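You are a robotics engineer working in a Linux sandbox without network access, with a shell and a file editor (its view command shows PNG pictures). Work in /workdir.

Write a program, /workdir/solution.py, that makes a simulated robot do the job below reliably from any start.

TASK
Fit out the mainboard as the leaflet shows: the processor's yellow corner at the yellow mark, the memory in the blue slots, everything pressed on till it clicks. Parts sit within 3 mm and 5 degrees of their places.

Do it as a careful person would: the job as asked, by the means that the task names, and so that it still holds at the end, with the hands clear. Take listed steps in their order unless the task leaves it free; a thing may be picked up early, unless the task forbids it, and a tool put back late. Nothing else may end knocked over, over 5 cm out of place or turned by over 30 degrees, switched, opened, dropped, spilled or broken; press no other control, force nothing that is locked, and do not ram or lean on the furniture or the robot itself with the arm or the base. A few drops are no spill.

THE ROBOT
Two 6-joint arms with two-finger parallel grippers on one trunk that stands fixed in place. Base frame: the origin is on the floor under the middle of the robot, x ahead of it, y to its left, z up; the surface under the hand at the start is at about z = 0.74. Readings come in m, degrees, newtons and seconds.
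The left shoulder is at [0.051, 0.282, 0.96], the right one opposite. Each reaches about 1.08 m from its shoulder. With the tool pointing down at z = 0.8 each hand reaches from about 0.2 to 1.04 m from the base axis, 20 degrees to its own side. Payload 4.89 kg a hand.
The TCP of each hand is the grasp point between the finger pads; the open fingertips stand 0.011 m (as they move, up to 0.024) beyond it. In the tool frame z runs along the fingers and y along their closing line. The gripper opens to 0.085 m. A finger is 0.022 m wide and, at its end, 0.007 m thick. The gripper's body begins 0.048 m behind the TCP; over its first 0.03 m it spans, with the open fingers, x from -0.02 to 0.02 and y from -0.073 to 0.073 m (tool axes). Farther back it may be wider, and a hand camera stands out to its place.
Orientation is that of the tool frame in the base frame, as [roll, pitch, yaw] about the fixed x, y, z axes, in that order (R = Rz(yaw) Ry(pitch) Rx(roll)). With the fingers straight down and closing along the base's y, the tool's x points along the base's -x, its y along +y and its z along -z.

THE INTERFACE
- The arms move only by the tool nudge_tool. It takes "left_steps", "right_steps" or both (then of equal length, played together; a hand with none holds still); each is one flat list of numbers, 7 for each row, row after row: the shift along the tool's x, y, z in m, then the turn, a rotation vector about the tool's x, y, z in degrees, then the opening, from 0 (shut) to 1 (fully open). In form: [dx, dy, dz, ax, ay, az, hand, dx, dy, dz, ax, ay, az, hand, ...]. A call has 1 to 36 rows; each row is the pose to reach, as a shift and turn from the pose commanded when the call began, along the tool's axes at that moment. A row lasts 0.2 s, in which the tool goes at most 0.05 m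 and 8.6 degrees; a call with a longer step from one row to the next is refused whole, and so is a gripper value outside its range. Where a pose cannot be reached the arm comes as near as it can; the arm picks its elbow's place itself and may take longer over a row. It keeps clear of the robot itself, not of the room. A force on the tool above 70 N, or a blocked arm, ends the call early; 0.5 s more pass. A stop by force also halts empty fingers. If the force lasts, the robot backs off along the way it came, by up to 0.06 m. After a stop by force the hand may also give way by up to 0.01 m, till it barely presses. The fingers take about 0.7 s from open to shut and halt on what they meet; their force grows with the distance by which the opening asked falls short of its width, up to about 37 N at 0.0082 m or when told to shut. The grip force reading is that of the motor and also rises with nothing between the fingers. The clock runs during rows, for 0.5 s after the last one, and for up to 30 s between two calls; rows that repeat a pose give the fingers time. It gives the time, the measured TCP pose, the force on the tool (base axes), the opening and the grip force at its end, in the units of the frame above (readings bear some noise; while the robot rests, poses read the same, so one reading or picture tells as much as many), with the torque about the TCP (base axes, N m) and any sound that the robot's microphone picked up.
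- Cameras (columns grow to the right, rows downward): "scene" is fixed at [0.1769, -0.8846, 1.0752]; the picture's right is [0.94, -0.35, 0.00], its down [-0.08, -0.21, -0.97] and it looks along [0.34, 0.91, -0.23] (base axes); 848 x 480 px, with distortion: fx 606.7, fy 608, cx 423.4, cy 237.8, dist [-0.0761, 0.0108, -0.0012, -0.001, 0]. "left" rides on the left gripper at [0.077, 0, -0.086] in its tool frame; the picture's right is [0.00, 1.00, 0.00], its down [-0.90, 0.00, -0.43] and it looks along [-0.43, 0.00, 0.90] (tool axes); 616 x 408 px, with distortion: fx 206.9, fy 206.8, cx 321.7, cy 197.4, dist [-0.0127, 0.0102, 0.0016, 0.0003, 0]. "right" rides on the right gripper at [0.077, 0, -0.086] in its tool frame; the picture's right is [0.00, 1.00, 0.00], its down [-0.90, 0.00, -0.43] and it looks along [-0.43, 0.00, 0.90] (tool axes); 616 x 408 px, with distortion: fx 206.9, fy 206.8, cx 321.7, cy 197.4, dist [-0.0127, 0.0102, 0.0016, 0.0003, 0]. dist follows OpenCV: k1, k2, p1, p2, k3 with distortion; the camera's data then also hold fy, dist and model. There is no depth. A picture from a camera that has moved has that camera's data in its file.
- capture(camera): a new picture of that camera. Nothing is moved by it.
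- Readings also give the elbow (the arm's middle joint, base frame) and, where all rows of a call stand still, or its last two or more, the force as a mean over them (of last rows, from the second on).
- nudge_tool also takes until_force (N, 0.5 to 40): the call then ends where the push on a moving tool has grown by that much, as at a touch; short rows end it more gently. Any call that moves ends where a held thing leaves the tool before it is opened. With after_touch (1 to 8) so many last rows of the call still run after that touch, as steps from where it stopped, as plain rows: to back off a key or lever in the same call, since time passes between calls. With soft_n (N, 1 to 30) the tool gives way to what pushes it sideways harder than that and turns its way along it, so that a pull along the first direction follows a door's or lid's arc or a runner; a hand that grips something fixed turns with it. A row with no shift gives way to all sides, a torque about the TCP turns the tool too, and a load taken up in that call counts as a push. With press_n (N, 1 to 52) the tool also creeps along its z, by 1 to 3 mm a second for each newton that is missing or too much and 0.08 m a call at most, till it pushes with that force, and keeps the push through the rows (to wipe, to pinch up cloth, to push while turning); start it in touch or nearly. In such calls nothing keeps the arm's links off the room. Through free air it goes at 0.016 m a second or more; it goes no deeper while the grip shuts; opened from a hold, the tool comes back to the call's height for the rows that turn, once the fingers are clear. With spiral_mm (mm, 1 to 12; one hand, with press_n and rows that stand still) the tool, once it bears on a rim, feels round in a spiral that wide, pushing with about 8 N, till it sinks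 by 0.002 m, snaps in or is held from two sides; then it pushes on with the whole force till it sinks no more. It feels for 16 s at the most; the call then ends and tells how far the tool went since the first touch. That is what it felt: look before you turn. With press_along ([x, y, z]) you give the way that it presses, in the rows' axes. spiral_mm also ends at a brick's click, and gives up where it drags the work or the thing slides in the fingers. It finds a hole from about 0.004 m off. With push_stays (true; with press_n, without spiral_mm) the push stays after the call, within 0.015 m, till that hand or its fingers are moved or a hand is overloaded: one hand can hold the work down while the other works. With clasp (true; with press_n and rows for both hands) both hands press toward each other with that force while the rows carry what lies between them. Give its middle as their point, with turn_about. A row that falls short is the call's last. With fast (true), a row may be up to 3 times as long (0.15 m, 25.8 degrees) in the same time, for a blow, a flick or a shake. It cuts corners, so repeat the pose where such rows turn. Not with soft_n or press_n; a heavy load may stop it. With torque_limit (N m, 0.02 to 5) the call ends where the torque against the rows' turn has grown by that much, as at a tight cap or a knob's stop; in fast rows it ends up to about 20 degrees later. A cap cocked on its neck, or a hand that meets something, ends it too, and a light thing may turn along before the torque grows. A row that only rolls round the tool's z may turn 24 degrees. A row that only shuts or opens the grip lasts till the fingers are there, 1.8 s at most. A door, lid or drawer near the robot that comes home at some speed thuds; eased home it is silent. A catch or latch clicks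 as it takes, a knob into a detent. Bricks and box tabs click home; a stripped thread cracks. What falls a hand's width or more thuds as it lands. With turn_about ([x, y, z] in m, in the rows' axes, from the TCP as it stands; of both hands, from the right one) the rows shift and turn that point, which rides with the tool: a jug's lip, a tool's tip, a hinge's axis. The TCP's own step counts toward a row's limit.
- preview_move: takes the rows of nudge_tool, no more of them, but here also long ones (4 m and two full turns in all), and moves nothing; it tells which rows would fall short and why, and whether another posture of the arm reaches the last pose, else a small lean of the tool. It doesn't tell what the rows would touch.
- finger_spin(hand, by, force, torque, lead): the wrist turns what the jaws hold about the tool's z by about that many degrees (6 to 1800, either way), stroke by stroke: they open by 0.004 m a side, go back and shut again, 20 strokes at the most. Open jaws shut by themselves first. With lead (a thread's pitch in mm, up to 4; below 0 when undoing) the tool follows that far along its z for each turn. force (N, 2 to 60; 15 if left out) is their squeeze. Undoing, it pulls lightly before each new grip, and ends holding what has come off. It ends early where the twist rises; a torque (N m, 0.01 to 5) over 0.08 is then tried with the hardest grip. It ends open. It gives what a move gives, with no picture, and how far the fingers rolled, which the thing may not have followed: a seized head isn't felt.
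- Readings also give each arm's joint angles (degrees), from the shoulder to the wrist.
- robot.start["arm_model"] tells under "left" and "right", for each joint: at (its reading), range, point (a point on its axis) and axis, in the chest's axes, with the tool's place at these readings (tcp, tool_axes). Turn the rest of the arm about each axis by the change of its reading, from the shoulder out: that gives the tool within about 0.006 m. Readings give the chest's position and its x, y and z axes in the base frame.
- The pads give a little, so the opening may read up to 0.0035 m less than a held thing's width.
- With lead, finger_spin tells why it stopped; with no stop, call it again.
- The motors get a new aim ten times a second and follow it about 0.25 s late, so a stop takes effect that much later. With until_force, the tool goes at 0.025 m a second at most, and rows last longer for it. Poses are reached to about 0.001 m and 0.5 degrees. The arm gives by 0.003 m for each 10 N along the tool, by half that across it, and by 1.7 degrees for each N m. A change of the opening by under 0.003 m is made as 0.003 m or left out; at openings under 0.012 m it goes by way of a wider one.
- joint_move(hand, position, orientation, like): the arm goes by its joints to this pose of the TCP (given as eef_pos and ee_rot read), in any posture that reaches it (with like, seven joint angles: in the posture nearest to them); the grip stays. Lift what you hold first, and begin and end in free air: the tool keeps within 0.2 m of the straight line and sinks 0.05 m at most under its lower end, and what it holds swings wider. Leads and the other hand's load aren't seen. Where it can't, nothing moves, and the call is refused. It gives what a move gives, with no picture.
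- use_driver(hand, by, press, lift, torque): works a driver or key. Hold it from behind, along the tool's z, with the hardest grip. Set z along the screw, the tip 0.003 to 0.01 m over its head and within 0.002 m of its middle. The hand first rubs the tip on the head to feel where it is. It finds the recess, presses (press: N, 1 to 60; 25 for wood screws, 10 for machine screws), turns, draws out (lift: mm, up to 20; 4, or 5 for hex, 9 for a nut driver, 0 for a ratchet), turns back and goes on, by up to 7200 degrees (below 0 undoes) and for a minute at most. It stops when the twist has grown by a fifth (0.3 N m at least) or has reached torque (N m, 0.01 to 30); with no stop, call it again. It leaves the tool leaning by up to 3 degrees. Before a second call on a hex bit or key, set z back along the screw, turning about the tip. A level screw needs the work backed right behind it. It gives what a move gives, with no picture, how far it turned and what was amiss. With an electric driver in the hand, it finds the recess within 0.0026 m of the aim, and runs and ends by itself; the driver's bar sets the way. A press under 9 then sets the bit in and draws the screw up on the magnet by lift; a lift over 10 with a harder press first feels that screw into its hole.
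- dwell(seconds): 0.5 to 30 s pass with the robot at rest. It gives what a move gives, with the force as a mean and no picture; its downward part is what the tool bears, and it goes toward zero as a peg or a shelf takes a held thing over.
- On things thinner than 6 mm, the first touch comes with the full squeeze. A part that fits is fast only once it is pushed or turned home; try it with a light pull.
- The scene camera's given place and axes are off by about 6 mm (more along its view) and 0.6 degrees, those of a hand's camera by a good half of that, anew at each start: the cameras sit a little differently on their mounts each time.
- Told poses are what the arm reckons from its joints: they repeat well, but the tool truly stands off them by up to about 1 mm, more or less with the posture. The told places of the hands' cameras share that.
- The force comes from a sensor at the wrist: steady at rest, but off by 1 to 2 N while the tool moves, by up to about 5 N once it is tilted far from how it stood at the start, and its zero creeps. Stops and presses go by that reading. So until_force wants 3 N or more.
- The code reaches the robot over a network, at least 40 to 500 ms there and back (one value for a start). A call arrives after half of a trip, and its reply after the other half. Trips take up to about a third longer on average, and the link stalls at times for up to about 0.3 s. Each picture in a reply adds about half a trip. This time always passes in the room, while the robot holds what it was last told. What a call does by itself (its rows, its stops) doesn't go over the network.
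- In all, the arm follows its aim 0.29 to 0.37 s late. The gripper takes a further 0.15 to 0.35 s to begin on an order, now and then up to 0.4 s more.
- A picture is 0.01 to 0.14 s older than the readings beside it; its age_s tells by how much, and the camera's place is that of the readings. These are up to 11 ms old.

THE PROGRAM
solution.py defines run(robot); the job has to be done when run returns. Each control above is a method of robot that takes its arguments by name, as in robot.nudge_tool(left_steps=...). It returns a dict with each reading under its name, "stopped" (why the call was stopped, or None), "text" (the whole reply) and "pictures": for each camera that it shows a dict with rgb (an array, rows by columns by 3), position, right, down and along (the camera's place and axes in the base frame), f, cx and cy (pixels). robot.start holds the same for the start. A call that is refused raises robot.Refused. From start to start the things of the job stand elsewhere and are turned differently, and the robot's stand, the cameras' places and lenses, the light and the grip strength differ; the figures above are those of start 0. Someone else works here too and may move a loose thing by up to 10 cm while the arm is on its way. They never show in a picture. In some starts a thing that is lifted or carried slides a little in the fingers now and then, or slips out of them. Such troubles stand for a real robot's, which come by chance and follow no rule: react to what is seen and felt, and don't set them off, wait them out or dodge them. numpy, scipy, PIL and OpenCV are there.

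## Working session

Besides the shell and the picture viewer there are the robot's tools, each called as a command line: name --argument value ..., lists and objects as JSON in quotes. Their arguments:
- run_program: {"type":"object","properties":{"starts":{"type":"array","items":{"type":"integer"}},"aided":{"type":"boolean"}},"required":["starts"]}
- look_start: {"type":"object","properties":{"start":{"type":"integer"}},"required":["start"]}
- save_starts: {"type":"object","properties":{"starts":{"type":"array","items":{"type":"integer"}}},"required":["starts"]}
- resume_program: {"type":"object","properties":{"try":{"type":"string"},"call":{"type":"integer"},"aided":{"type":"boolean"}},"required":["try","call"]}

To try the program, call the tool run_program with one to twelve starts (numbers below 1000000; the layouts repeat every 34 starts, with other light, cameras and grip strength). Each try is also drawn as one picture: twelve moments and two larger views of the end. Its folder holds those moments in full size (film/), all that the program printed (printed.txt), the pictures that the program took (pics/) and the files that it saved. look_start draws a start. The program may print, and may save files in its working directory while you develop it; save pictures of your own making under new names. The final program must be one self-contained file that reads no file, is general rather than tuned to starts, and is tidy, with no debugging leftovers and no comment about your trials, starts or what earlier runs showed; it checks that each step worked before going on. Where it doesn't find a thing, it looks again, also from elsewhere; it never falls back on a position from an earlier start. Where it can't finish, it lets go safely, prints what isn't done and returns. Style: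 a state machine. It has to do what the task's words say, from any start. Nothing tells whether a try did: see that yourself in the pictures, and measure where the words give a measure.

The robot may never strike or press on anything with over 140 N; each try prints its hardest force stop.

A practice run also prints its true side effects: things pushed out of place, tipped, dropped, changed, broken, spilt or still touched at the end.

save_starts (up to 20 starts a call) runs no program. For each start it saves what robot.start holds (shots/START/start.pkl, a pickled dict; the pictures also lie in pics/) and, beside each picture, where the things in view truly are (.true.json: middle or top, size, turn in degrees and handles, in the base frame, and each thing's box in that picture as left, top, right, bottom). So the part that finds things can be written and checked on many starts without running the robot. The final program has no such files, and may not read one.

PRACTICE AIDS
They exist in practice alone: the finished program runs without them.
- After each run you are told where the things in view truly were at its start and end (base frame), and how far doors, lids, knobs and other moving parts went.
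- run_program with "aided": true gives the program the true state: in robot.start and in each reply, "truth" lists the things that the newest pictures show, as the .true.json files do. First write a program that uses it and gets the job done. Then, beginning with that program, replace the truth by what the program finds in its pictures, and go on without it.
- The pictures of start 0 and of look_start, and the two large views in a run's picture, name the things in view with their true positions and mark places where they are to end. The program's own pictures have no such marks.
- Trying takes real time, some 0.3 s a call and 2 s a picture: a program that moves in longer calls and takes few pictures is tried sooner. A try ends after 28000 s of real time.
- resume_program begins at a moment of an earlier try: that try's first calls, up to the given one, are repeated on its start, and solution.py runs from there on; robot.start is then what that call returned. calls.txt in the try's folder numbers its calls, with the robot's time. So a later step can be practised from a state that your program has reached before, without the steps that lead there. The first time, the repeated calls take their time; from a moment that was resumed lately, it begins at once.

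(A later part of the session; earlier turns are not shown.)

run_program --starts '[150,151,152,153,154,155,156,157,159,160,161,163]' --aided true

```text
start 150: the program ran to its end; ended at 1387 s after 703 calls; force stops 0; side effects: none; picture: runs/029_start150/film.png
truly, at the start (base frame, m): processor middle [0.46, -0.113, 0.755], turned -90.0 degrees; processor heat sink middle [0.654, -0.092, 0.758], turned -144.0 degrees; coin cell middle [0.463, -0.159, 0.756], turned -90.0 degrees; push pin middle [0.573, -0.225, 0.762], turned -90.0 degrees; push pin middle [0.613, -0.225, 0.762], turned -90.0 degrees; push pin middle [0.653, -0.225, 0.762], turned -90.0 degrees; push pin middle [0.693, -0.225, 0.762], turned -90.0 degrees; cooler fan middle [0.799, -0.227, 0.747], turned -8.0 degrees; memory stick middle [0.673, 0.419, 0.76], turned -90.0 degrees; memory stick middle [0.673, 0.383, 0.76], turned -90.0 degrees; memory stick middle [0.673, 0.347, 0.76], turned -90.0 degrees; memory stick middle [0.673, 0.311, 0.76], turned -90.0 degrees; red video card middle [0.524, 0.373, 0.784], turned -90.0 degrees; blue network card middle [0.466, 0.385, 0.784], turned -90.0 degrees; security module middle [0.468, 0.297, 0.757], turned -90.0 degrees; narrow heat sink middle [0.446, 0.135, 0.752], turned -165.0 degrees
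truly, at the end (base frame, m): processor heat sink middle [0.648, 0.11, 0.786], turned -90.0 degrees; coin cell middle [0.513, 0.088, 0.765], turned -72.0 degrees; push pin middle [0.611, 0.073, 0.778], turned -47.0 degrees; push pin middle [0.611, 0.148, 0.778], turned -124.0 degrees; push pin middle [0.686, 0.072, 0.778], turned -123.0 degrees; cooler fan middle [0.648, 0.11, 0.806], turned -90.0 degrees; memory stick middle [0.655, 0.201, 0.778], turned -90.0 degrees; memory stick middle [0.655, 0.182, 0.778], turned -90.0 degrees; memory stick middle [0.655, 0.019, 0.778], turned -90.0 degrees; memory stick middle [0.655, 0.038, 0.778], turned -90.0 degrees; red video card middle [0.557, 0.158, 0.803], turned -90.0 degrees; blue network card middle [0.515, 0.192, 0.803], turned -90.0 degrees; security module middle [0.509, 0.128, 0.776], turned -89.0 degrees; narrow heat sink middle [0.717, 0.083, 0.774], turned -90.0 degrees; narrow heat sink middle [0.717, 0.137, 0.774], turned 90.0 degrees; square heat sink middle [0.535, 0.026, 0.771], turned -90.0 degrees
calls 699 time 1380.0

start 151: the program ran to its end; ended at 1536 s after 840 calls; force stops 0; side effects: none; picture: runs/029_start151/film.png
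truly, at the start (base frame, m): processor middle [0.466, -0.15, 0.756], turned -88.0 degrees; processor heat sink middle [0.647, -0.155, 0.758], turned -96.0 degrees; coin cell middle [0.462, -0.197, 0.751], turned -100.0 degrees; push pin middle [0.573, -0.275, 0.762], turned -90.0 degrees; push pin middle [0.613, -0.275, 0.762], turned -90.0 degrees; push pin middle [0.653, -0.275, 0.762], turned -90.0 degrees; push pin middle [0.693, -0.275, 0.762], turned -90.0 degrees; cooler fan middle [0.852, -0.137, 0.747], turned 105.0 degrees; memory stick middle [0.673, 0.369, 0.76], turned -90.0 degrees; memory stick middle [0.673, 0.333, 0.76], turned -90.0 degrees; memory stick middle [0.673, 0.297, 0.76], turned -90.0 degrees; memory stick middle [0.673, 0.261, 0.76], turned -90.0 degrees; red video card middle [0.524, 0.323, 0.784], turned -90.0 degrees; blue network card middle [0.466, 0.335, 0.784], turned -90.0 degrees; security module middle [0.468, 0.247, 0.757], turned -90.0 degrees; narrow heat sink middle [0.462, 0.173, 0.752], turned -70.0 degrees
truly, at the end (base frame, m): processor middle [0.55, -0.142, 0.742], turned -1.0 degrees; processor heat sink middle [0.648, 0.06, 0.786], turned -90.0 degrees; coin cell middle [0.513, 0.038, 0.765], turned -163.0 degrees; push pin middle [0.611, 0.023, 0.778], turned -61.0 degrees; push pin middle [0.611, 0.097, 0.778], turned -133.0 degrees; push pin middle [0.686, 0.023, 0.778], turned -120.0 degrees; cooler fan middle [0.648, 0.06, 0.806], turned -90.0 degrees; memory stick middle [0.655, 0.151, 0.778], turned -90.0 degrees; memory stick middle [0.655, 0.132, 0.778], turned -90.0 degrees; memory stick middle [0.655, -0.032, 0.778], turned -90.0 degrees; memory stick middle [0.655, -0.012, 0.778], turned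 -90.0 degrees; red video card middle [0.557, 0.108, 0.803], turned -90.0 degrees; blue network card middle [0.515, 0.142, 0.803], turned -90.0 degrees; security module middle [0.509, 0.078, 0.776], turned -90.0 degrees; narrow heat sink middle [0.717, 0.033, 0.774], turned -90.0 degrees; narrow heat sink middle [0.717, 0.087, 0.774], turned 90.0 degrees
calls 836 time 1530.1

start 152: the program ran to its end; ended at 1456 s after 670 calls; force stops 0; side effects: none; picture: runs/029_start152/film.png
truly, at the start (base frame, m): processor middle [0.365, -0.153, 0.756], turned -107.0 degrees; processor heat sink middle [0.675, -0.259, 0.758], turned 95.0 degrees; coin cell middle [0.353, -0.208, 0.752], turned -91.0 degrees; push pin middle [0.473, -0.275, 0.762], turned -90.0 degrees; push pin middle [0.513, -0.275, 0.762], turned -90.0 degrees; push pin middle [0.553, -0.275, 0.762], turned -90.0 degrees; push pin middle [0.593, -0.275, 0.762], turned -90.0 degrees; cooler fan middle [0.634, -0.111, 0.747], turned -180.0 degrees; memory stick middle [0.573, 0.369, 0.76], turned -90.0 degrees; memory stick middle [0.573, 0.333, 0.76], turned -90.0 degrees; memory stick middle [0.573, 0.297, 0.76], turned -90.0 degrees; memory stick middle [0.573, 0.261, 0.76], turned -90.0 degrees; red video card middle [0.424, 0.323, 0.784], turned -90.0 degrees; blue network card middle [0.366, 0.335, 0.784], turned -90.0 degrees; security module middle [0.368, 0.247, 0.757], turned -90.0 degrees; narrow heat sink middle [0.322, 0.186, 0.752], turned -64.0 degrees
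truly, at the end (base frame, m): processor heat sink middle [0.548, 0.06, 0.786], turned 90.0 degrees; coin cell middle [0.413, 0.038, 0.765], turned -76.0 degrees; push pin middle [0.511, 0.023, 0.778], turned -57.0 degrees; push pin middle [0.511, 0.098, 0.778], turned -118.0 degrees; push pin middle [0.585, 0.023, 0.778], turned -119.0 degrees; cooler fan middle [0.548, 0.06, 0.806], turned -90.0 degrees; memory stick middle [0.555, 0.151, 0.778], turned -90.0 degrees; memory stick middle [0.555, 0.132, 0.778], turned -90.0 degrees; memory stick middle [0.555, -0.031, 0.778], turned -90.0 degrees; memory stick middle [0.555, -0.012, 0.778], turned -90.0 degrees; red video card middle [0.457, 0.108, 0.803], turned -90.0 degrees; blue network card middle [0.415, 0.142, 0.803], turned -90.0 degrees; security module middle [0.409, 0.078, 0.776], turned -90.0 degrees; narrow heat sink middle [0.617, 0.087, 0.774], turned -90.0 degrees; narrow heat sink middle [0.617, 0.033, 0.774], turned -90.0 degrees; square heat sink middle [0.435, -0.024, 0.771], turned -90.0 degrees
calls 666 time 1448.2

start 153: the program ran to its end; ended at 1202 s after 617 calls; force stops 0; side effects: none; picture: runs/029_start153/film.png
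truly, at the start (base frame, m): processor middle [0.466, -0.2, 0.756], turned -102.0 degrees; processor heat sink middle [0.597, -0.192, 0.758], turned 116.0 degrees; coin cell middle [0.437, -0.253, 0.745], turned -104.0 degrees; push pin middle [0.573, -0.325, 0.762], turned -90.0 degrees; push pin middle [0.613, -0.325, 0.762], turned -90.0 degrees; push pin middle [0.653, -0.325, 0.762], turned -90.0 degrees; push pin middle [0.693, -0.325, 0.762], turned -90.0 degrees; cooler fan middle [0.746, -0.165, 0.747], turned -92.0 degrees; memory stick middle [0.673, 0.319, 0.76], turned -90.0 degrees; memory stick middle [0.673, 0.283, 0.76], turned -90.0 degrees; memory stick middle [0.673, 0.247, 0.76], turned -90.0 degrees; memory stick middle [0.673, 0.211, 0.76], turned -90.0 degrees; red video card middle [0.524, 0.273, 0.784], turned -90.0 degrees; blue network card middle [0.466, 0.285, 0.784], turned -90.0 degrees; security module middle [0.468, 0.197, 0.757], turned -90.0 degrees; narrow heat sink middle [0.478, 0.396, 0.752], turned 57.0 degrees
truly, at the end (base frame, m): processor heat sink middle [0.648, 0.01, 0.786], turned 90.0 degrees; coin cell middle [0.513, -0.012, 0.765], turned -105.0 degrees; push pin middle [0.611, -0.027, 0.778], turned -56.0 degrees; push pin middle [0.611, 0.047, 0.778], turned -124.0 degrees; push pin middle [0.686, -0.028, 0.778], turned -124.0 degrees; cooler fan middle [0.648, 0.01, 0.806], turned -90.0 degrees; memory stick middle [0.655, 0.101, 0.778], turned -90.0 degrees; memory stick middle [0.655, 0.082, 0.778], turned -90.0 degrees; memory stick middle [0.655, -0.081, 0.778], turned -90.0 degrees; memory stick middle [0.655, -0.062, 0.778], turned -90.0 degrees; red video card middle [0.557, 0.058, 0.803],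 turned -90.0 degrees; blue network card middle [0.515, 0.092, 0.803], turned -91.0 degrees; security module middle [0.509, 0.028, 0.776], turned -90.0 degrees; narrow heat sink middle [0.717, 0.037, 0.774], turned -90.0 degrees; narrow heat sink middle [0.717, -0.017, 0.774], turned -90.0 degrees; square heat sink middle [0.535, -0.074, 0.771], turned 90.0 degrees
calls 613 time 1194.8

start 154: the program ran to its end; ended at 1272 s after 663 calls; force stops 0; side effects: none; picture: runs/029_start154/film.png
truly, at the start (base frame, m): processor middle [0.566, -0.109, 0.756], turned -91.0 degrees; processor heat sink middle [0.699, -0.137, 0.758], turned 24.0 degrees; coin cell middle [0.553, -0.157, 0.752], turned -100.0 degrees; push pin middle [0.673, -0.225, 0.762], turned -90.0 degrees; push pin middle [0.713, -0.225, 0.762], turned -90.0 degrees; push pin middle [0.753, -0.225, 0.762], turned -90.0 degrees; push pin middle [0.793, -0.225, 0.762], turned -90.0 degrees; cooler fan middle [0.817, -0.107, 0.747], turned -180.0 degrees; memory stick middle [0.773, 0.419, 0.76], turned -90.0 degrees; memory stick middle [0.773, 0.383, 0.76], turned -90.0 degrees; memory stick middle [0.773, 0.347, 0.76], turned -90.0 degrees; memory stick middle [0.773, 0.311, 0.76], turned -90.0 degrees; red video card middle [0.624, 0.373, 0.784], turned -90.0 degrees; blue network card middle [0.566, 0.385, 0.784], turned -90.0 degrees; security module middle [0.568, 0.297, 0.757], turned -90.0 degrees; narrow heat sink middle [0.516, 0.367, 0.752], turned 33.0 degrees
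truly, at the end (base frame, m): processor heat sink middle [0.748, 0.11, 0.786], turned 90.0 degrees; coin cell middle [0.613, 0.088, 0.765], turned -116.0 degrees; push pin middle [0.711, 0.072, 0.778], turned -53.0 degrees; push pin middle [0.711, 0.147, 0.778], turned -143.0 degrees; push pin middle [0.786, 0.072, 0.778], turned -127.0 degrees; cooler fan middle [0.748, 0.11, 0.806], turned -90.0 degrees; memory stick middle [0.755, 0.201, 0.778], turned -90.0 degrees; memory stick middle [0.755, 0.182, 0.778], turned -90.0 degrees; memory stick middle [0.755, 0.019, 0.778], turned -90.0 degrees; memory stick middle [0.755, 0.038, 0.778], turned -90.0 degrees; red video card middle [0.657, 0.158, 0.803], turned -90.0 degrees; blue network card middle [0.615, 0.192, 0.803], turned -90.0 degrees; security module middle [0.609, 0.128, 0.776], turned -90.0 degrees; narrow heat sink middle [0.817, 0.137, 0.774], turned 90.0 degrees; narrow heat sink middle [0.817, 0.083, 0.774], turned 90.0 degrees; square heat sink middle [0.635, 0.026, 0.771], turned -90.0 degrees
calls 659 time 1265.7

start 155: the program ran to its end; ended at 1284 s after 649 calls; force stops 0; side effects: none; picture: runs/029_start155/film.png
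truly, at the start (base frame, m): processor middle [0.416, -0.263, 0.755], turned -91.0 degrees; processor heat sink middle [0.532, -0.241, 0.758], turned -123.0 degrees; coin cell middle [0.413, -0.309, 0.756], turned -90.0 degrees; push pin middle [0.523, -0.375, 0.762], turned -90.0 degrees; push pin middle [0.563, -0.375, 0.762], turned -90.0 degrees; push pin middle [0.603, -0.375, 0.762], turned -90.0 degrees; push pin middle [0.643, -0.375, 0.762], turned -90.0 degrees; cooler fan middle [0.66, -0.278, 0.747], turned -163.0 degrees; memory stick middle [0.623, 0.269, 0.76], turned -90.0 degrees; memory stick middle [0.623, 0.233, 0.76], turned -90.0 degrees; memory stick middle [0.623, 0.197, 0.76], turned -90.0 degrees; memory stick middle [0.623, 0.161, 0.76], turned -90.0 degrees; red video card middle [0.474, 0.223, 0.784], turned -90.0 degrees; blue network card middle [0.416, 0.235, 0.784], turned -90.0 degrees; security module middle [0.418, 0.147, 0.757], turned -90.0 degrees; narrow heat sink middle [0.577, 0.113, 0.752], turned 178.0 degrees
truly, at the end (base frame, m): processor heat sink middle [0.598, -0.04, 0.786], turned -90.0 degrees; coin cell middle [0.463, -0.062, 0.765], turned -93.0 degrees; push pin middle [0.561, -0.077, 0.778], turned -35.0 degrees; push pin middle [0.561, -0.002, 0.778], turned -120.0 degrees; push pin middle [0.636, -0.077, 0.778], turned -136.0 degrees; cooler fan middle [0.598, -0.04, 0.806], turned -90.0 degrees; memory stick middle [0.605, 0.051, 0.778], turned -90.0 degrees; memory stick middle [0.605, 0.032, 0.778], turned -90.0 degrees; memory stick middle [0.605, -0.131, 0.778], turned -90.0 degrees; memory stick middle [0.605, -0.112, 0.778], turned -90.0 degrees; red video card middle [0.507, 0.008, 0.803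], turned -90.0 degrees; blue network card middle [0.465, 0.042, 0.803], turned -90.0 degrees; security module middle [0.459, -0.022, 0.776], turned -89.0 degrees; narrow heat sink middle [0.667, -0.067, 0.774], turned 90.0 degrees; narrow heat sink middle [0.667, -0.013, 0.774], turned 90.0 degrees; square heat sink middle [0.485, -0.124, 0.771], turned -90.0 degrees
calls 645 time 1277.2

start 156: the program ran to its end; ended at 1882 s after 895 calls; force stops 0; side effects: none; picture: runs/029_start156/film.png
truly, at the start (base frame, m): processor middle [0.464, -0.152, 0.756], turned -86.0 degrees; processor heat sink middle [0.609, -0.158, 0.758], turned -103.0 degrees; coin cell middle [0.463, -0.209, 0.756], turned -90.0 degrees; push pin middle [0.573, -0.275, 0.762], turned -90.0 degrees; push pin middle [0.613, -0.275, 0.762], turned -90.0 degrees; push pin middle [0.653, -0.275, 0.762], turned -90.0 degrees; push pin middle [0.693, -0.275, 0.762], turned -90.0 degrees; cooler fan middle [0.776, -0.2, 0.747], turned 46.0 degrees; memory stick middle [0.673, 0.369, 0.76], turned -90.0 degrees; memory stick middle [0.673, 0.333, 0.76], turned -90.0 degrees; memory stick middle [0.673, 0.297, 0.76], turned -90.0 degrees; memory stick middle [0.673, 0.261, 0.76], turned -90.0 degrees; red video card middle [0.524, 0.323, 0.784], turned -90.0 degrees; blue network card middle [0.466, 0.335, 0.784], turned -90.0 degrees; security module middle [0.468, 0.247, 0.757], turned -90.0 degrees; narrow heat sink middle [0.497, 0.463, 0.752], turned -174.0 degrees
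truly, at the end (base frame, m): processor heat sink middle [0.648, 0.06, 0.786], turned -90.0 degrees; coin cell middle [0.513, 0.038, 0.765], turned -94.0 degrees; push pin middle [0.611, 0.023, 0.779], turned -44.0 degrees; push pin middle [0.611, 0.097, 0.778], turned -120.0 degrees; push pin middle [0.686, 0.022, 0.778], turned -121.0 degrees; cooler fan middle [0.648, 0.06, 0.806], turned -90.0 degrees; memory stick middle [0.655, 0.151, 0.778], turned -90.0 degrees; memory stick middle [0.655, 0.132, 0.778], turned -90.0 degrees; memory stick middle [0.655, -0.031, 0.778], turned -90.0 degrees; memory stick middle [0.655, -0.011, 0.778], turned -90.0 degrees; red video card middle [0.557, 0.108, 0.803], turned -90.0 degrees; blue network card middle [0.515, 0.142, 0.803], turned -90.0 degrees; security module middle [0.509, 0.078, 0.776], turned -88.0 degrees; narrow heat sink middle [0.717, 0.087, 0.774], turned 90.0 degrees; narrow heat sink middle [0.717, 0.033, 0.774], turned -90.0 degrees; square heat sink middle [0.535, -0.024, 0.771], turned 90.0 degrees
calls 891 time 1875.3

start 157: the program ran to its end; ended at 1314 s after 689 calls; force stops 0; side effects: none; picture: runs/029_start157/film.png
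truly, at the start (base frame, m): processor middle [0.41, -0.194, 0.756], turned -71.0 degrees; processor heat sink middle [0.64, -0.207, 0.758], turned -162.0 degrees; coin cell middle [0.402, -0.26, 0.752], turned -93.0 degrees; push pin middle [0.523, -0.325, 0.762], turned -90.0 degrees; push pin middle [0.563, -0.325, 0.762], turned -90.0 degrees; push pin middle [0.603, -0.325, 0.762], turned -90.0 degrees; push pin middle [0.643, -0.325, 0.762], turned -90.0 degrees; cooler fan middle [0.742, -0.326, 0.747], turned 151.0 degrees; memory stick middle [0.623, 0.319, 0.76], turned -90.0 degrees; memory stick middle [0.623, 0.283, 0.76], turned -90.0 degrees; memory stick middle [0.623, 0.247, 0.76], turned -90.0 degrees; memory stick middle [0.623, 0.211, 0.76], turned -90.0 degrees; red video card middle [0.474, 0.273, 0.784], turned -90.0 degrees; blue network card middle [0.416, 0.285, 0.784], turned -90.0 degrees; security module middle [0.418, 0.197, 0.757], turned -90.0 degrees; narrow heat sink middle [0.368, -0.03, 0.752], turned 104.0 degrees
truly, at the end (base frame, m): processor heat sink middle [0.598, 0.01, 0.786], turned -90.0 degrees; coin cell middle [0.402, -0.26, 0.752], turned -93.0 degrees; push pin middle [0.561, -0.027, 0.779], turned -60.0 degrees; push pin middle [0.561, 0.048, 0.778], turned -133.0 degrees; push pin middle [0.636, -0.027, 0.778], turned -119.0 degrees; cooler fan middle [0.598, 0.01, 0.806], turned -90.0 degrees; memory stick middle [0.605, 0.1, 0.778], turned -90.0 degrees; memory stick middle [0.605, 0.082, 0.778], turned -90.0 degrees; memory stick middle [0.605, -0.081, 0.778], turned -90.0 degrees; memory stick middle [0.605, -0.062, 0.778], turned -90.0 degrees; red video card middle [0.507, 0.058, 0.803], turned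 -90.0 degrees; blue network card middle [0.465, 0.092, 0.803], turned -91.0 degrees; security module middle [0.459, 0.028, 0.776], turned -90.0 degrees; narrow heat sink middle [0.667, -0.017, 0.774], turned 90.0 degrees; narrow heat sink middle [0.667, 0.037, 0.774], turned -90.0 degrees; square heat sink middle [0.485, -0.074, 0.771], turned 90.0 degrees
calls 684 time 1306.8

start 159: the program ran to its end; ended at 1385 s after 749 calls; force stops 0; side effects: none; picture: runs/029_start159/film.png
truly, at the start (base frame, m): processor middle [0.368, -0.252, 0.756], turned -87.0 degrees; processor heat sink middle [0.519, -0.243, 0.758], turned 109.0 degrees; coin cell middle [0.363, -0.309, 0.756], turned -90.0 degrees; push pin middle [0.473, -0.375, 0.762], turned -90.0 degrees; push pin middle [0.513, -0.375, 0.762], turned -90.0 degrees; push pin middle [0.553, -0.375, 0.762], turned -90.0 degrees; push pin middle [0.593, -0.375, 0.762], turned -90.0 degrees; cooler fan middle [0.719, -0.299, 0.747], turned 144.0 degrees; memory stick middle [0.573, 0.269, 0.76], turned -90.0 degrees; memory stick middle [0.573, 0.233, 0.76], turned -90.0 degrees; memory stick middle [0.573, 0.197, 0.76], turned -90.0 degrees; memory stick middle [0.573, 0.161, 0.76], turned -90.0 degrees; red video card middle [0.424, 0.223, 0.784], turned -90.0 degrees; blue network card middle [0.366, 0.235, 0.784], turned -90.0 degrees; security module middle [0.368, 0.147, 0.757], turned -90.0 degrees; narrow heat sink middle [0.353, 0.017, 0.752], turned 121.0 degrees
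truly, at the end (base frame, m): processor heat sink middle [0.548, -0.04, 0.786], turned 90.0 degrees; coin cell middle [0.413, -0.062, 0.765], turned -14.0 degrees; push pin middle [0.511, -0.077, 0.779], turned -45.0 degrees; push pin middle [0.511, -0.003, 0.779], turned -113.0 degrees; push pin middle [0.586, -0.078, 0.778], turned -119.0 degrees; cooler fan middle [0.548, -0.04, 0.806], turned -90.0 degrees; memory stick middle [0.555, 0.052, 0.778], turned -90.0 degrees; memory stick middle [0.555, 0.032, 0.778], turned -90.0 degrees; memory stick middle [0.555, -0.131, 0.778], turned -90.0 degrees; memory stick middle [0.555, -0.112, 0.778], turned -90.0 degrees; red video card middle [0.457, 0.008, 0.803], turned -90.0 degrees; blue network card middle [0.415, 0.042, 0.803], turned -90.0 degrees; security module middle [0.409, -0.022, 0.776], turned -90.0 degrees; narrow heat sink middle [0.617, -0.013, 0.774], turned -90.0 degrees; narrow heat sink middle [0.617, -0.067, 0.774], turned 90.0 degrees; square heat sink middle [0.435, -0.124, 0.771], turned 90.0 degrees
calls 745 time 1378.8

start 160: the program ran to its end; ended at 1100 s after 605 calls; force stops 0; side effects: none; picture: runs/029_start160/film.png
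truly, at the start (base frame, m): processor middle [0.463, -0.149, 0.756], turned -90.0 degrees; processor heat sink middle [0.576, -0.187, 0.758], turned 136.0 degrees; coin cell middle [0.463, -0.209, 0.756], turned -90.0 degrees; push pin middle [0.573, -0.275, 0.762], turned -90.0 degrees; push pin middle [0.613, -0.275, 0.762], turned -90.0 degrees; push pin middle [0.653, -0.275, 0.762], turned -90.0 degrees; push pin middle [0.693, -0.275, 0.762], turned -90.0 degrees; cooler fan middle [0.711, -0.148, 0.747], turned -74.0 degrees; memory stick middle [0.673, 0.369, 0.76], turned -90.0 degrees; memory stick middle [0.673, 0.333, 0.76], turned -90.0 degrees; memory stick middle [0.673, 0.297, 0.76], turned -90.0 degrees; memory stick middle [0.673, 0.261, 0.76], turned -90.0 degrees; red video card middle [0.524, 0.323, 0.784], turned -90.0 degrees; blue network card middle [0.466, 0.335, 0.784], turned -90.0 degrees; security module middle [0.468, 0.247, 0.757], turned -90.0 degrees; narrow heat sink middle [0.444, -0.072, 0.752], turned -115.0 degrees
truly, at the end (base frame, m): processor heat sink middle [0.648, 0.06, 0.786], turned 90.0 degrees; coin cell middle [0.513, 0.038, 0.765], turned -87.0 degrees; push pin middle [0.611, 0.023, 0.778], turned -59.0 degrees; push pin middle [0.611, 0.098, 0.778], turned -127.0 degrees; push pin middle [0.686, 0.023, 0.778], turned -122.0 degrees; cooler fan middle [0.648, 0.06, 0.806], turned -90.0 degrees; memory stick middle [0.655, 0.151, 0.778], turned -90.0 degrees; memory stick middle [0.655, 0.132, 0.778], turned -90.0 degrees; memory stick middle [0.655, -0.031, 0.778], turned -90.0 degrees; memory stick middle [0.655, -0.012, 0.778], turned -90.0 degrees; red video card middle [0.557, 0.108, 0.803], turned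 -90.0 degrees; blue network card middle [0.515, 0.142, 0.803], turned -90.0 degrees; security module middle [0.509, 0.078, 0.776], turned -90.0 degrees; narrow heat sink middle [0.717, 0.087, 0.774], turned -90.0 degrees; narrow heat sink middle [0.717, 0.033, 0.774], turned 90.0 degrees; square heat sink middle [0.535, -0.024, 0.771], turned -90.0 degrees
calls 601 time 1093.5

start 161: the program ran to its end; ended at 1455 s after 693 calls; force stops 0; side effects: none; picture: runs/029_start161/film.png
truly, at the start (base frame, m): processor middle [0.46, -0.307, 0.756], turned -93.0 degrees; processor heat sink middle [0.581, -0.303, 0.758], turned -125.0 degrees; coin cell middle [0.463, -0.359, 0.756], turned -90.0 degrees; push pin middle [0.573, -0.425, 0.762], turned -90.0 degrees; push pin middle [0.613, -0.425, 0.762], turned -90.0 degrees; push pin middle [0.653, -0.425, 0.762], turned -90.0 degrees; push pin middle [0.693, -0.425, 0.762], turned -90.0 degrees; cooler fan middle [0.722, -0.316, 0.747], turned 133.0 degrees; memory stick middle [0.673, 0.219, 0.76], turned -90.0 degrees; memory stick middle [0.673, 0.183, 0.76], turned -90.0 degrees; memory stick middle [0.673, 0.147, 0.76], turned -90.0 degrees; memory stick middle [0.673, 0.111, 0.76], turned -90.0 degrees; red video card middle [0.524, 0.173, 0.784], turned -90.0 degrees; blue network card middle [0.466, 0.185, 0.784], turned -90.0 degrees; security module middle [0.468, 0.097, 0.757], turned -90.0 degrees; narrow heat sink middle [0.422, -0.246, 0.752], turned 93.0 degrees
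truly, at the end (base frame, m): processor heat sink middle [0.648, -0.09, 0.786], turned -90.0 degrees; coin cell middle [0.513, -0.112, 0.765], turned -87.0 degrees; push pin middle [0.611, -0.127, 0.778], turned -29.0 degrees; push pin middle [0.611, -0.052, 0.778], turned 152.0 degrees; push pin middle [0.686, -0.127, 0.778], turned -129.0 degrees; cooler fan middle [0.648, -0.09, 0.806], turned -90.0 degrees; memory stick middle [0.655, 0.001, 0.778], turned -90.0 degrees; memory stick middle [0.655, -0.018, 0.779], turned -90.0 degrees; memory stick middle [0.655, -0.18, 0.778], turned -90.0 degrees; memory stick middle [0.655, -0.162, 0.778], turned -90.0 degrees; red video card middle [0.557, -0.042, 0.803], turned -90.0 degrees; blue network card middle [0.515, -0.008, 0.803], turned -90.0 degrees; security module middle [0.509, -0.072, 0.776], turned -90.0 degrees; narrow heat sink middle [0.717, -0.117, 0.774], turned 90.0 degrees; narrow heat sink middle [0.717, -0.063, 0.774], turned 90.0 degrees; square heat sink middle [0.535, -0.174, 0.771], turned 90.0 degrees
calls 689 time 1446.8

start 163: the program ran to its end; ended at 1230 s after 604 calls; force stops 0; side effects: none; picture: runs/029_start163/film.png
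truly, at the start (base frame, m): processor middle [0.563, -0.099, 0.756], turned -90.0 degrees; processor heat sink middle [0.722, -0.105, 0.758], turned -16.0 degrees; coin cell middle [0.563, -0.159, 0.756], turned -90.0 degrees; push pin middle [0.673, -0.225, 0.762], turned -90.0 degrees; push pin middle [0.713, -0.225, 0.762], turned -90.0 degrees; push pin middle [0.753, -0.225, 0.762], turned -90.0 degrees; push pin middle [0.793, -0.225, 0.762], turned -90.0 degrees; cooler fan middle [0.85, -0.149, 0.747], turned -41.0 degrees; memory stick middle [0.773, 0.419, 0.76], turned -90.0 degrees; memory stick middle [0.773, 0.383, 0.76], turned -90.0 degrees; memory stick middle [0.773, 0.347, 0.76], turned -90.0 degrees; memory stick middle [0.773, 0.311, 0.76], turned -90.0 degrees; red video card middle [0.624, 0.373, 0.784], turned -90.0 degrees; blue network card middle [0.566, 0.385, 0.784], turned -90.0 degrees; security module middle [0.568, 0.297, 0.757], turned -90.0 degrees; narrow heat sink middle [0.77, 0.284, 0.752], turned -9.0 degrees
truly, at the end (base frame, m): processor heat sink middle [0.748, 0.11, 0.786], turned -90.0 degrees; coin cell middle [0.613, 0.088, 0.765], turned -87.0 degrees; push pin middle [0.711, 0.073, 0.778], turned -33.0 degrees; push pin middle [0.711, 0.148, 0.778], turned -121.0 degrees; push pin middle [0.786, 0.073, 0.778], turned -134.0 degrees; cooler fan middle [0.748, 0.11, 0.806], turned -90.0 degrees; memory stick middle [0.755, 0.201, 0.778], turned -90.0 degrees; memory stick middle [0.755, 0.182, 0.778], turned -90.0 degrees; memory stick middle [0.755, 0.019, 0.778], turned -90.0 degrees; memory stick middle [0.755, 0.039, 0.778], turned -90.0 degrees; red video card middle [0.657, 0.158, 0.803], turned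 -90.0 degrees; blue network card middle [0.615, 0.192, 0.803], turned -90.0 degrees; security module middle [0.609, 0.128, 0.776], turned -90.0 degrees; narrow heat sink middle [0.817, 0.083, 0.774], turned 90.0 degrees; narrow heat sink middle [0.817, 0.137, 0.774], turned -90.0 degrees; square heat sink middle [0.635, 0.026, 0.771], turned 90.0 degrees
calls 600 time 1222.7
```

```bash
cd /workdir; for r in runs/029*; do echo $r $(grep LEAN $r/trace.txt | sed -E 's/.*LEAN (...).* (CHOOSE|STRAIGHTEN) ([0-9.]+).*tilt ([0-9]+).*/\1 \3\/\4/; s/.*LEAN (...).* (CHOOSE|STRAIGHTEN) ([0-9.]+).*/\1 \3/' | tr '\n' ' '); grep -E "PRINT|ENDTILT|SKIP" $r/trace.txt | grep -v "fitted out" | sed -E 's/ +[0-9]+ PRINT//' | cut -c1-130; done
```

```text
runs/029_start150 mem 1.0/0 mem 0.5/0 mem 1.0/1 mem 1.0/0 sec 0.0/0 net 0.5/0 vid 0.5/0
 330 square heat sink, PUSH_HOME: it does not click
 348 square heat sink, PUSH_HOME: it does not click
 365 square heat sink, PUSH_HOME: it does not click
 703   1386 ENDTILT 16 []
runs/029_start151 mem 1.0/0 mem 1.5/1 mem 1.0/0 mem 2.0/0 sec 0.0/0 net 0.0/0 vid 0.5/0
  78 processor, INSERT: it slipped out of the fingers
 134 processor, MEASURE: it slipped out of the fingers
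 293 processor, LAY_DOWN: it slipped out of the fingers
 302 SKIP processor
 302    568 SKIP
 840   1536 ENDTILT 16 [('processo', 180), ('push pin', 2)]
runs/029_start152 mem 1.0/0 mem 1.0/1 mem 1.5/0 mem 1.5/0 sec 0.5/0 net 0.0/0 vid 0.0/0
 252 square heat sink, PICK: it is no longer where it was seen
 670   1455 ENDTILT 16 []
runs/029_start153 mem 1.5/1 mem 1.0/1 mem 0.5/0 mem 1.0/0 sec 0.0/0 net 0.5/0 vid 0.0/0
 617   1202 ENDTILT 16 []
runs/029_start154 mem 1.0/0 mem 0.5/1 mem 1.5/1 mem 1.0/0 sec 0.0/0 net 0.0/0 vid 0.0/0
 298 narrow heat sink, INSERT: it stands 3.5 mm above its seat
 663   1272 ENDTILT 16 []
runs/029_start155 mem 0.0/1 mem 0.5/0 mem 1.0/0 mem 1.0/2 sec 0.5/0 net 0.0/0 vid 0.0/0
 398 memory stick, INSERT: it stands 13.0 mm above its seat
 649   1284 ENDTILT 16 [('push pin', 2), ('memory s', 2)]
runs/029_start156 mem 2.0/1 mem 1.5/1 mem 2.5/2 mem 2.0/1 sec 0.0/0 net 0.0/0 vid 0.1/0
 135 push pin, INSERT: it slipped out of the fingers
 198 push pin, INSERT: it slipped out of the fingers
 301 push pin, SLIDE_OUT: the fingers could not get around it
 623 memory stick, INSERT: it slipped out of the fingers
 683 memory stick, SLIDE_OUT: the fingers could not get around it
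 895   1882 ENDTILT 16 [('push pin', 2), ('memory s', 2)]
runs/029_start157 mem 1.5/1 mem 2.0/1 mem 2.0/0 mem 2.5/1 sec 0.0/0 net 0.5/0 vid 0.1/0
 515 coin cell, SLIDE_OUT: the fingers could not get around it
 524 coin cell, SLIDE_OUT: the fingers could not get around it
 533 coin cell, SLIDE_OUT: the fingers could not get around it
 542 coin cell, SLIDE_OUT: the fingers could not get around it
 551 coin cell, SLIDE_OUT: the fingers could not get around it
 560 coin cell, SLIDE_OUT: the fingers could not get around it
 569 coin cell, SLIDE_OUT: the fingers could not get around it
 578 coin cell, SLIDE_OUT: the fingers could not get around it
 587 coin cell, SLIDE_OUT: the fingers could not get around it
 587 SKIP coin cell
 587   1134 SKIP
 689   1314 ENDTILT 16 [('coin cel', 46), ('push pin', 2), ('push pin', 2)]
runs/029_start159 mem 1.5/1 mem 0.5/1 mem 1.5/1 mem 2.0/2 sec 0.5/0 net 0.0/0 vid 0.5/0
 354 memory stick, INSERT: it stands 9.8 mm above its seat
 509 coin cell, PUSH_HOME: it does not click
 749   1385 ENDTILT 16 [('push pin', 2), ('memory s', 2)]
runs/029_start160 mem 1.0/1 mem 0.5/0 mem 1.0/0 mem 2.0/0 sec 0.0/0 net 0.0/0 vid 0.1/0
 428 memory stick, INSERT: it stands 9.3 mm above its seat
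 605   1100 ENDTILT 16 [('push pin', 3)]
runs/029_start161 mem 2.0/1 mem 2.0/2 mem 1.5/0 mem 2.5/0 sec 0.5/0 net 0.1/0 vid 0.1/0
  95 processor, PUSH_HOME: it is 1.6 mm above and 3.2 mm beside its place
 206 push pin, INSERT: it slipped out of the fingers
 299 push pin, INSERT: it slipped out of the fingers
 693   1454 ENDTILT 16 [('memory s', 2)]
runs/029_start163 mem 2.5/2 mem 0.5/0 mem 0.5/0 mem 1.5/0 sec 0.0/0 net 0.0/0 vid 0.5/0
 428 memory stick, INSERT: it stands 8.0 mm above its seat
 604   1230 ENDTILT 16 [('memory s', 2)]
```

```bash
cd /workdir/dev; ./rg 029_start157 503 535 | cut -c1-170; echo; ./rg 029_start151 62 302 "search|weighed" | cut -c1-175
```

```text
503 search nothing
503 search [63.6 193.7 -3.9 y-15.9 t166.3] q0.26
509 search [92.8 310.6 1.3 y-2.9 t89.8] q0.33
509 search [120.8 315.8 -8.0 y37.5 t13.1] q0.28
515 fit_at [92.4 310.7 -13.6 y-8.9 t90.0] q0.64 moved 14.9 6.6
515 weighed 0.62
515 end [92.4 310.7 -13.6 y-8.9 t90.0] T [-253.6 -578.5 4.4] yaw -3.0 tilt 46.0
515 == pick coin cell
515 plan_route NONE
515 plan_fetch NONE
515 end [92.4 310.7 -13.6 y-8.9 t90.0] T [-253.6 -578.5 4.4] yaw -3.0 tilt 46.0
515 == slide_out coin cell
515 !! Setback('the fingers could not get around it') ['[88.2 309.7 85.4 y-0.0 t0.1]', '[-144.9 -488.4 241.6 y0.1 t0.2]']
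515 end [92.4 310.7 -13.6 y-8.9 t90.0] T [-253.6 -578.5 4.4] yaw -3.0 tilt 46.0
516 grip l 85.0 -> 84.8
518 feel l 25 9N -> False [87.6 310.1 155.4 y-0.0 t0.1] w84.8 c 6
518 end [92.4 310.7 -9.7 y-8.9 t90.0] T [-253.6 -578.5 0.5] yaw -3.0 tilt 46.0
518 == locate coin cell
524 fit_at [94.2 310.5 -13.6 y-9.0 t90.0] q0.63 moved 4.2 0.2
524 end [94.2 310.5 -13.6 y-9.0 t90.0] T [-255.5 -578.3 4.3] yaw -3.0 tilt 46.0
524 == pick coin cell
524 plan_route NONE
524 plan_fetch NONE
524 end [94.2 310.5 -13.6 y-9.0 t90.0] T [-255.5 -578.3 4.3] yaw -3.0 tilt 46.0
524 == slide_out coin cell
524 !! Setback('the fingers could not get around it') ['[87.7 309.3 75.7 y-0.0 t0.1]', '[-144.9 -488.4 241.6 y0.1 t0.2]']
524 end [94.2 310.5 -13.6 y-9.0 t90.0] T [-255.5 -578.3 4.3] yaw -3.0 tilt 46.0
525 grip l 85.0 -> 84.8
527 feel l 25 9N -> False [88.3 309.7 145.4 y-0.0 t0.1] w84.8 c 6
527 end [94.2 310.5 -9.6 y-9.0 t90.0] T [-255.5 -578.3 0.4] yaw -3.0 tilt 46.0
527 == locate coin cell
533 fit_at [97.1 310.7 -14.0 y-8.1 t90.0] q0.62 moved 5.4 0.9
533 end [97.1 310.7 -14.0 y-8.1 t90.0] T [-258.4 -578.5 4.8] yaw -3.0 tilt 46.0
533 == pick coin cell
533 plan_route NONE
533 plan_fetch NONE
533 end [97.1 310.7 -14.0 y-8.1 t90.0] T [-258.4 -578.5 4.8] yaw -3.0 tilt 46.0
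533 == slide_out coin cell
533 !! Setback('the fingers could not get around it') ['[88.6 309.4 75.8 y-0.0 t0.2]', '[-144.9 -488.4 241.6 y0.1 t0.2]']
533 end [97.1 310.7 -14.0 y-8.1 t90.0] T [-258.4 -578.5 4.8] yaw -3.0 tilt 46.0
534 grip l 85.0 -> 84.8

68 fit_at [-146.3 -209.6 -5.7 y2.4 t0.0] q0.50 moved 3.6 2.4
68 end [-146.3 -209.6 -5.7 y2.4 t0.0] T [-0. -1. -1.3] yaw 2.0 tilt 0.0
68 == pick processor
68 plan_route r(w37.5 o60 y2 t0 c0.0+0.0)=>r(w37.5 o46 y-0 t0 c0.5+0.0)
70 refine [-146.3 -209.4 -5.7 y2.4 t0.0] q0.59 moved 0.2 0.0
74 feel r 45 5N -> False [-145.6 -209.0 12.0 y2.3 t0.2] w59.2 c 0
75 grip r 0.0 -> 37.1
76 draw True [-146.1 -209.4 41.6 y2.3 t0.0] w37.1
76 plan_route r(w37.1 o45 y-0 t0 c0.6+0.0)=>r(w37.1 o45 y-0 t0 c0.6+0.0)
76 end [-146.8 -209.6 23.8 y2.4 t0.0] T [ 0.4 -0. -0.8] yaw 2.0 tilt 1.0
76 == insert processor
78 !! Setback('it slipped out of the fingers') ['[-193.1 418.9 240.9 y0.2 t0.1]', '[-146.4 -209.3 81.6 y2.3 t0.2]']
78 end [-147.0 -209.5 63.8 y2.4 t0.2] T [ -0.3 -38.1 -73.8] yaw 176.0 tilt 155.0
79 grip r 5.0 -> 6.1
81 feel r 25 9N -> False [-146.7 -209.5 151.8 y2.3 t0.2] w6.1 c 0
81 end [-146.3 -209.6 -5.7 y2.4 t0.0] T [ -1. -38. -4.3] yaw 176.0 tilt 155.0
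81 == locate processor
87 fit_at [-142.9 -212.6 -13.2 y-3.8 t16.7] q0.08 moved 9.1 17.9
87 end [-146.3 -209.6 -5.7 y2.4 t0.0] T [ -1. -38. -4.3] yaw 176.0 tilt 155.0
125 fit_at [-147.8 -245.6 -5.3 y-97.1 t153.7] q0.80 moved 0.4 0.1
125 end [-147.8 -245.6 -5.3 y-97.1 t153.7] T [ 0.5 -1. -0.5] yaw 176.0 tilt 155.0
125 == pick processor
125 plan_route r(w37.5 o60 y85 t34 c2.9+0.4)->r(w37.5 o52 y-0 t45 c4.2+0.4)
127 refine [-147.3 -245.9 -5.5 y-97.2 t153.7] q0.57 moved 0.6 0.1
129 feel r 45 5N -> False [-148.2 -253.2 10.5 y85.5 t33.9] w59.2 c 0
130 grip r 0.0 -> 37.7
131 draw True [-147.9 -253.5 39.8 y85.5 t33.9] w37.7
131 end [-147.0 -246.2 23.7 y-97.2 t153.7] T [-0.2 -0.4 -0.5] yaw 176.0 tilt 155.0
131 == measure processor
134 !! Setback('it slipped out of the fingers') ['[-192.5 419.5 240.0 y0.1 t0.1]', '[-63.8 2.7 122.9 y55.2 t0.2]']
134 end [-65.0 0.2 105.5 y-125.0 t120.0] T [ -72.4 -52.1 -113.1] yaw 105.0 tilt 145.0
135 grip r 5.0 -> 6.1
137 feel r 25 9N -> False [-63.2 2.7 192.9 y55.2 t0.2] w6.1 c 0
137 end [-65.0 0.2 27.8 y-125.0 t120.0] T [-72.4 -52.1 -35.5] yaw 105.0 tilt 145.0
137 == locate processor
145 fit_at [-64.2 0.0 28.4 y-132.3 t108.8] q0.04 moved 1.1 12.4
145 end [-65.0 0.2 27.8 y-125.0 t120.0] T [-72.4 -52.1 -35.5] yaw 105.0 tilt 145.0
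188 fit_at [-140.5 -53.2 -6.9 y1.1 t145.1] q0.56 moved 0.3 0.6
188 end [-140.5 -53.2 -6.9 y1.1 t145.1] T [ 0.7 -0.6 -0.1] yaw 105.0 tilt 145.0
188 == pick processor
188 plan_route l(w37.5 o60 y13 t6 c0.5+7.9)->-
190 refine [-140.5 -53.3 -6.9 y1.1 t145.1] q0.52 moved 0.2 0.0
194 feel l 51 5N -> False [-146.2 -53.0 8.7 y12.6 t6.0] w59.2 c 0
195 grip l 0.0 -> 37.7
196 draw True [-145.9 -53.2 38.2 y12.6 t5.9] w37.7
196 end [-140.4 -53.4 21.3 y1.7 t145.2] T [ 0.6 0.6 -0.3] yaw 105.0 tilt 145.0
196 == lay_down processor
200 feel l 50 5N -> True [-60.9 -206.3 8.5 y110.0 t0.3] w37.7 c 0
201 grip l 38.5 -> 38.8
202 grip l 51.7 -> 52.0
203 end [-62.0 -202.5 -8.9 y111.6 t150.3] T [-1. 2.9 -8. ] yaw 200.0 tilt 180.0
203 == locate processor
212 fit_at [-64.1 -198.2 -15.3 y-105.5 t179.9] q0.67 moved 7.7 29.7
212 end [-64.1 -198.2 -15.3 y-105.5 t179.9] T [ 0.8 -0.4 -1.3] yaw 200.0 tilt 180.0
212 == pick processor
212 plan_route r(w37.5 o60 y20 t0 c0.0+3.3)->-
214 refine [-64.4 -198.3 -15.3 y-123.2 t180.0] q0.80 moved 0.3 0.0
217 feel r 45 5N -> False [-64.3 -198.3 2.5 y19.5 t0.2] w59.8 c 0
218 grip r 0.0 -> 37.1
219 draw True [-65.0 -198.3 33.1 y19.5 t0.2] w37.1
219 end [-65.1 -198.3 15.2 y-84.1 t179.9] T [ 0.7 -0.3 -0.8] yaw 200.0 tilt 180.0
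219 == lay_down processor
222 feel r 50 5N -> True [-62.3 -201.7 2.6 y2.1 t0.1] w37.1 c 0
223 grip r 37.9 -> 38.4
224 grip r 51.1 -> 51.3
225 end [-62.4 -201.7 -15.3 y-140.9 t179.7] T [ 1. -0.9 -1.3] yaw 182.0 tilt 180.0
225 == locate processor
231 fit_at [-61.7 -201.8 -15.7 y-133.2 t180.0] q0.65 moved 0.8 0.3
231 end [-61.7 -201.8 -15.7 y-133.2 t180.0] T [ 0.4 -0.7 -0.9] yaw 182.0 tilt 180.0
231 == pick processor
231 plan_route r(w37.5 o60 y-88 t0 c0.6+9.5)->-
233 refine [-62.1 -201.9 -15.7 y-104.7 t180.0] q0.87 moved 0.3 0.0
237 feel r 51 5N -> False [-61.4 -201.1 -0.6 y-88.1 t0.1] w59.2 c 0
238 grip r 0.0 -> 37.7
239 draw True [-62.0 -201.4 29.2 y-88.1 t0.0] w37.7
239 end [-62.9 -202.1 11.2 y-104.7 t180.0] T [ 1.5 -0.5 -0.8] yaw 182.0 tilt 180.0
239 == lay_down processor
242 feel r 50 5N -> True [-62.9 -200.3 2.1 y-0.7 t0.1] w37.1 c 0
243 grip r 37.9 -> 37.7
244 grip r 51.1 -> 50.7
245 end [-62.3 -201.2 -15.9 y-133.4 t179.9] 
245 == locate processor
251 fit_at [-63.0 -200.6 -15.4 y-55.1 t179.9] q0.65 moved 1.0 0.2
251 end [-63.0 -200.6 -15.4 y-55.1 t179.9] 
251 == pick processor
251 plan_route r(w37.5 o60 y-90 t0 c0.7+5.3)->-
253 refine [-62.8 -200.5 -15.4 y-46.5 t179.9] q0.88 moved 0.2 0.0
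254 feel r 45 5N -> False [-63.0 -200.6 3.6 y-90.6 t0.4] w59.2 c 0
255 grip r 0.0 -> 37.7
256 draw True [-63.5 -200.5 33.6 y-90.6 t0.4] w37.7
256 end [-63.3 -200.4 14.4 y-46.5 t179.9] T [-0.1 -1.2 -0.9] yaw 269.0 tilt 180.0
256 == lay_down processor
259 feel r 50 5N -> True [-62.6 -202.4 3.7 y1.2 t0.4] w37.7 c 0
260 grip r 38.5 -> 38.4
261 grip r 51.7 -> 51.7
262 end [-62.8 -202.0 -15.5 y-98.6 t179.6] 
262 == locate processor
268 fit_at [-63.1 -202.4 -15.4 y0.2 t179.9] q0.69 moved 0.6 0.5
268 end [-63.1 -202.4 -15.4 y0.2 t179.9] 
268 == pick processor
268 plan_route r(w37.5 o60 y-89 t0 c0.7+6.3)->-
270 refine [-63.1 -202.4 -15.4 y-11.8 t179.9] q0.88 moved 0.1 0.0
272 feel r 45 5N -> False [-63.0 -202.5 3.4 y-88.8 t0.4] w59.2 c 0
273 grip r 0.0 -> 37.7
274 draw True [-63.4 -202.7 32.8 y-88.6 t0.4] w37.7
274 end [-63.5 -202.6 14.0 y-11.8 t179.9] T [ 0.1 -1. -0.6] yaw 1.0 tilt 180.0
274 == lay_down processor
277 feel r 50 5N -> True [-61.9 -201.5 3.6 y-2.1 t0.2] w37.7 c 0
278 grip r 38.5 -> 38.4
279 grip r 51.7 -> 51.7
280 end [-62.2 -201.6 -15.2 y5.5 t179.7] T [-0.2 -1. -1.4] yaw 88.0 tilt 180.0
280 == locate processor
286 fit_at [-62.5 -201.7 -15.5 y-39.5 t179.9] q0.70 moved 0.5 0.4
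286 end [-62.5 -201.7 -15.5 y-39.5 t179.9] T [ 0.2 -0.9 -1. ] yaw 88.0 tilt 180.0
286 == pick processor
286 plan_route r(w37.5 o60 y-3 t0 c0.0+8.0)->-
288 refine [-62.6 -201.8 -15.5 y-68.7 t180.0] q0.69 moved 0.1 0.0
289 feel r 45 5N -> False [-62.5 -201.9 3.3 y-2.5 t0.2] w59.2 c 0
290 grip r 0.0 -> 37.7
291 draw True [-63.0 -202.0 32.8 y-2.5 t0.2] w37.7
291 end [-63.1 -201.9 13.8 y-68.7 t180.0] T [ 0.7 -0.7 -0.3] yaw 88.0 tilt 180.0
291 == lay_down processor
293 !! Setback('it slipped out of the fingers') ['[-193.0 418.8 240.7 y0.2 t0.1]', '[-62.3 -201.2 34.6 y-1.4 t0.4]']
293 end [-62.3 -201.3 15.6 y-116.9 t179.4] T [ -0.1 -1.3 -32.1] yaw 89.0 tilt 180.0
294 grip r 5.0 -> 6.1
296 feel r 25 9N -> False [-62.6 -201.3 104.3 y-1.3 t0.4] w6.1 c 0
296 end [-62.5 -201.7 -15.5 y-39.5 t179.9] T [ 0.2 -0.9 -1. ] yaw 89.0 tilt 180.0
296 == locate processor
302 fit_at [-63.0 -201.6 -15.4 y-38.1 t179.9] q0.71 moved 0.5 0.9
302 end [-63.0 -201.6 -15.4 y-38.1 t179.9] T [ 0.6 -0.9 -1.2] yaw 89.0 tilt 180.0
302 == pick processor
302 plan_route r(w37.5 o60 y88 t0 c0.6+9.0)->-
302 end [-63.0 -201.6 -15.4 y-38.1 t179.9] T [ 0.6 -0.9 -1.2] yaw 89.0 tilt 180.0
302 SKIP
302 == choose processor
302 == locate processor heat sink
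```

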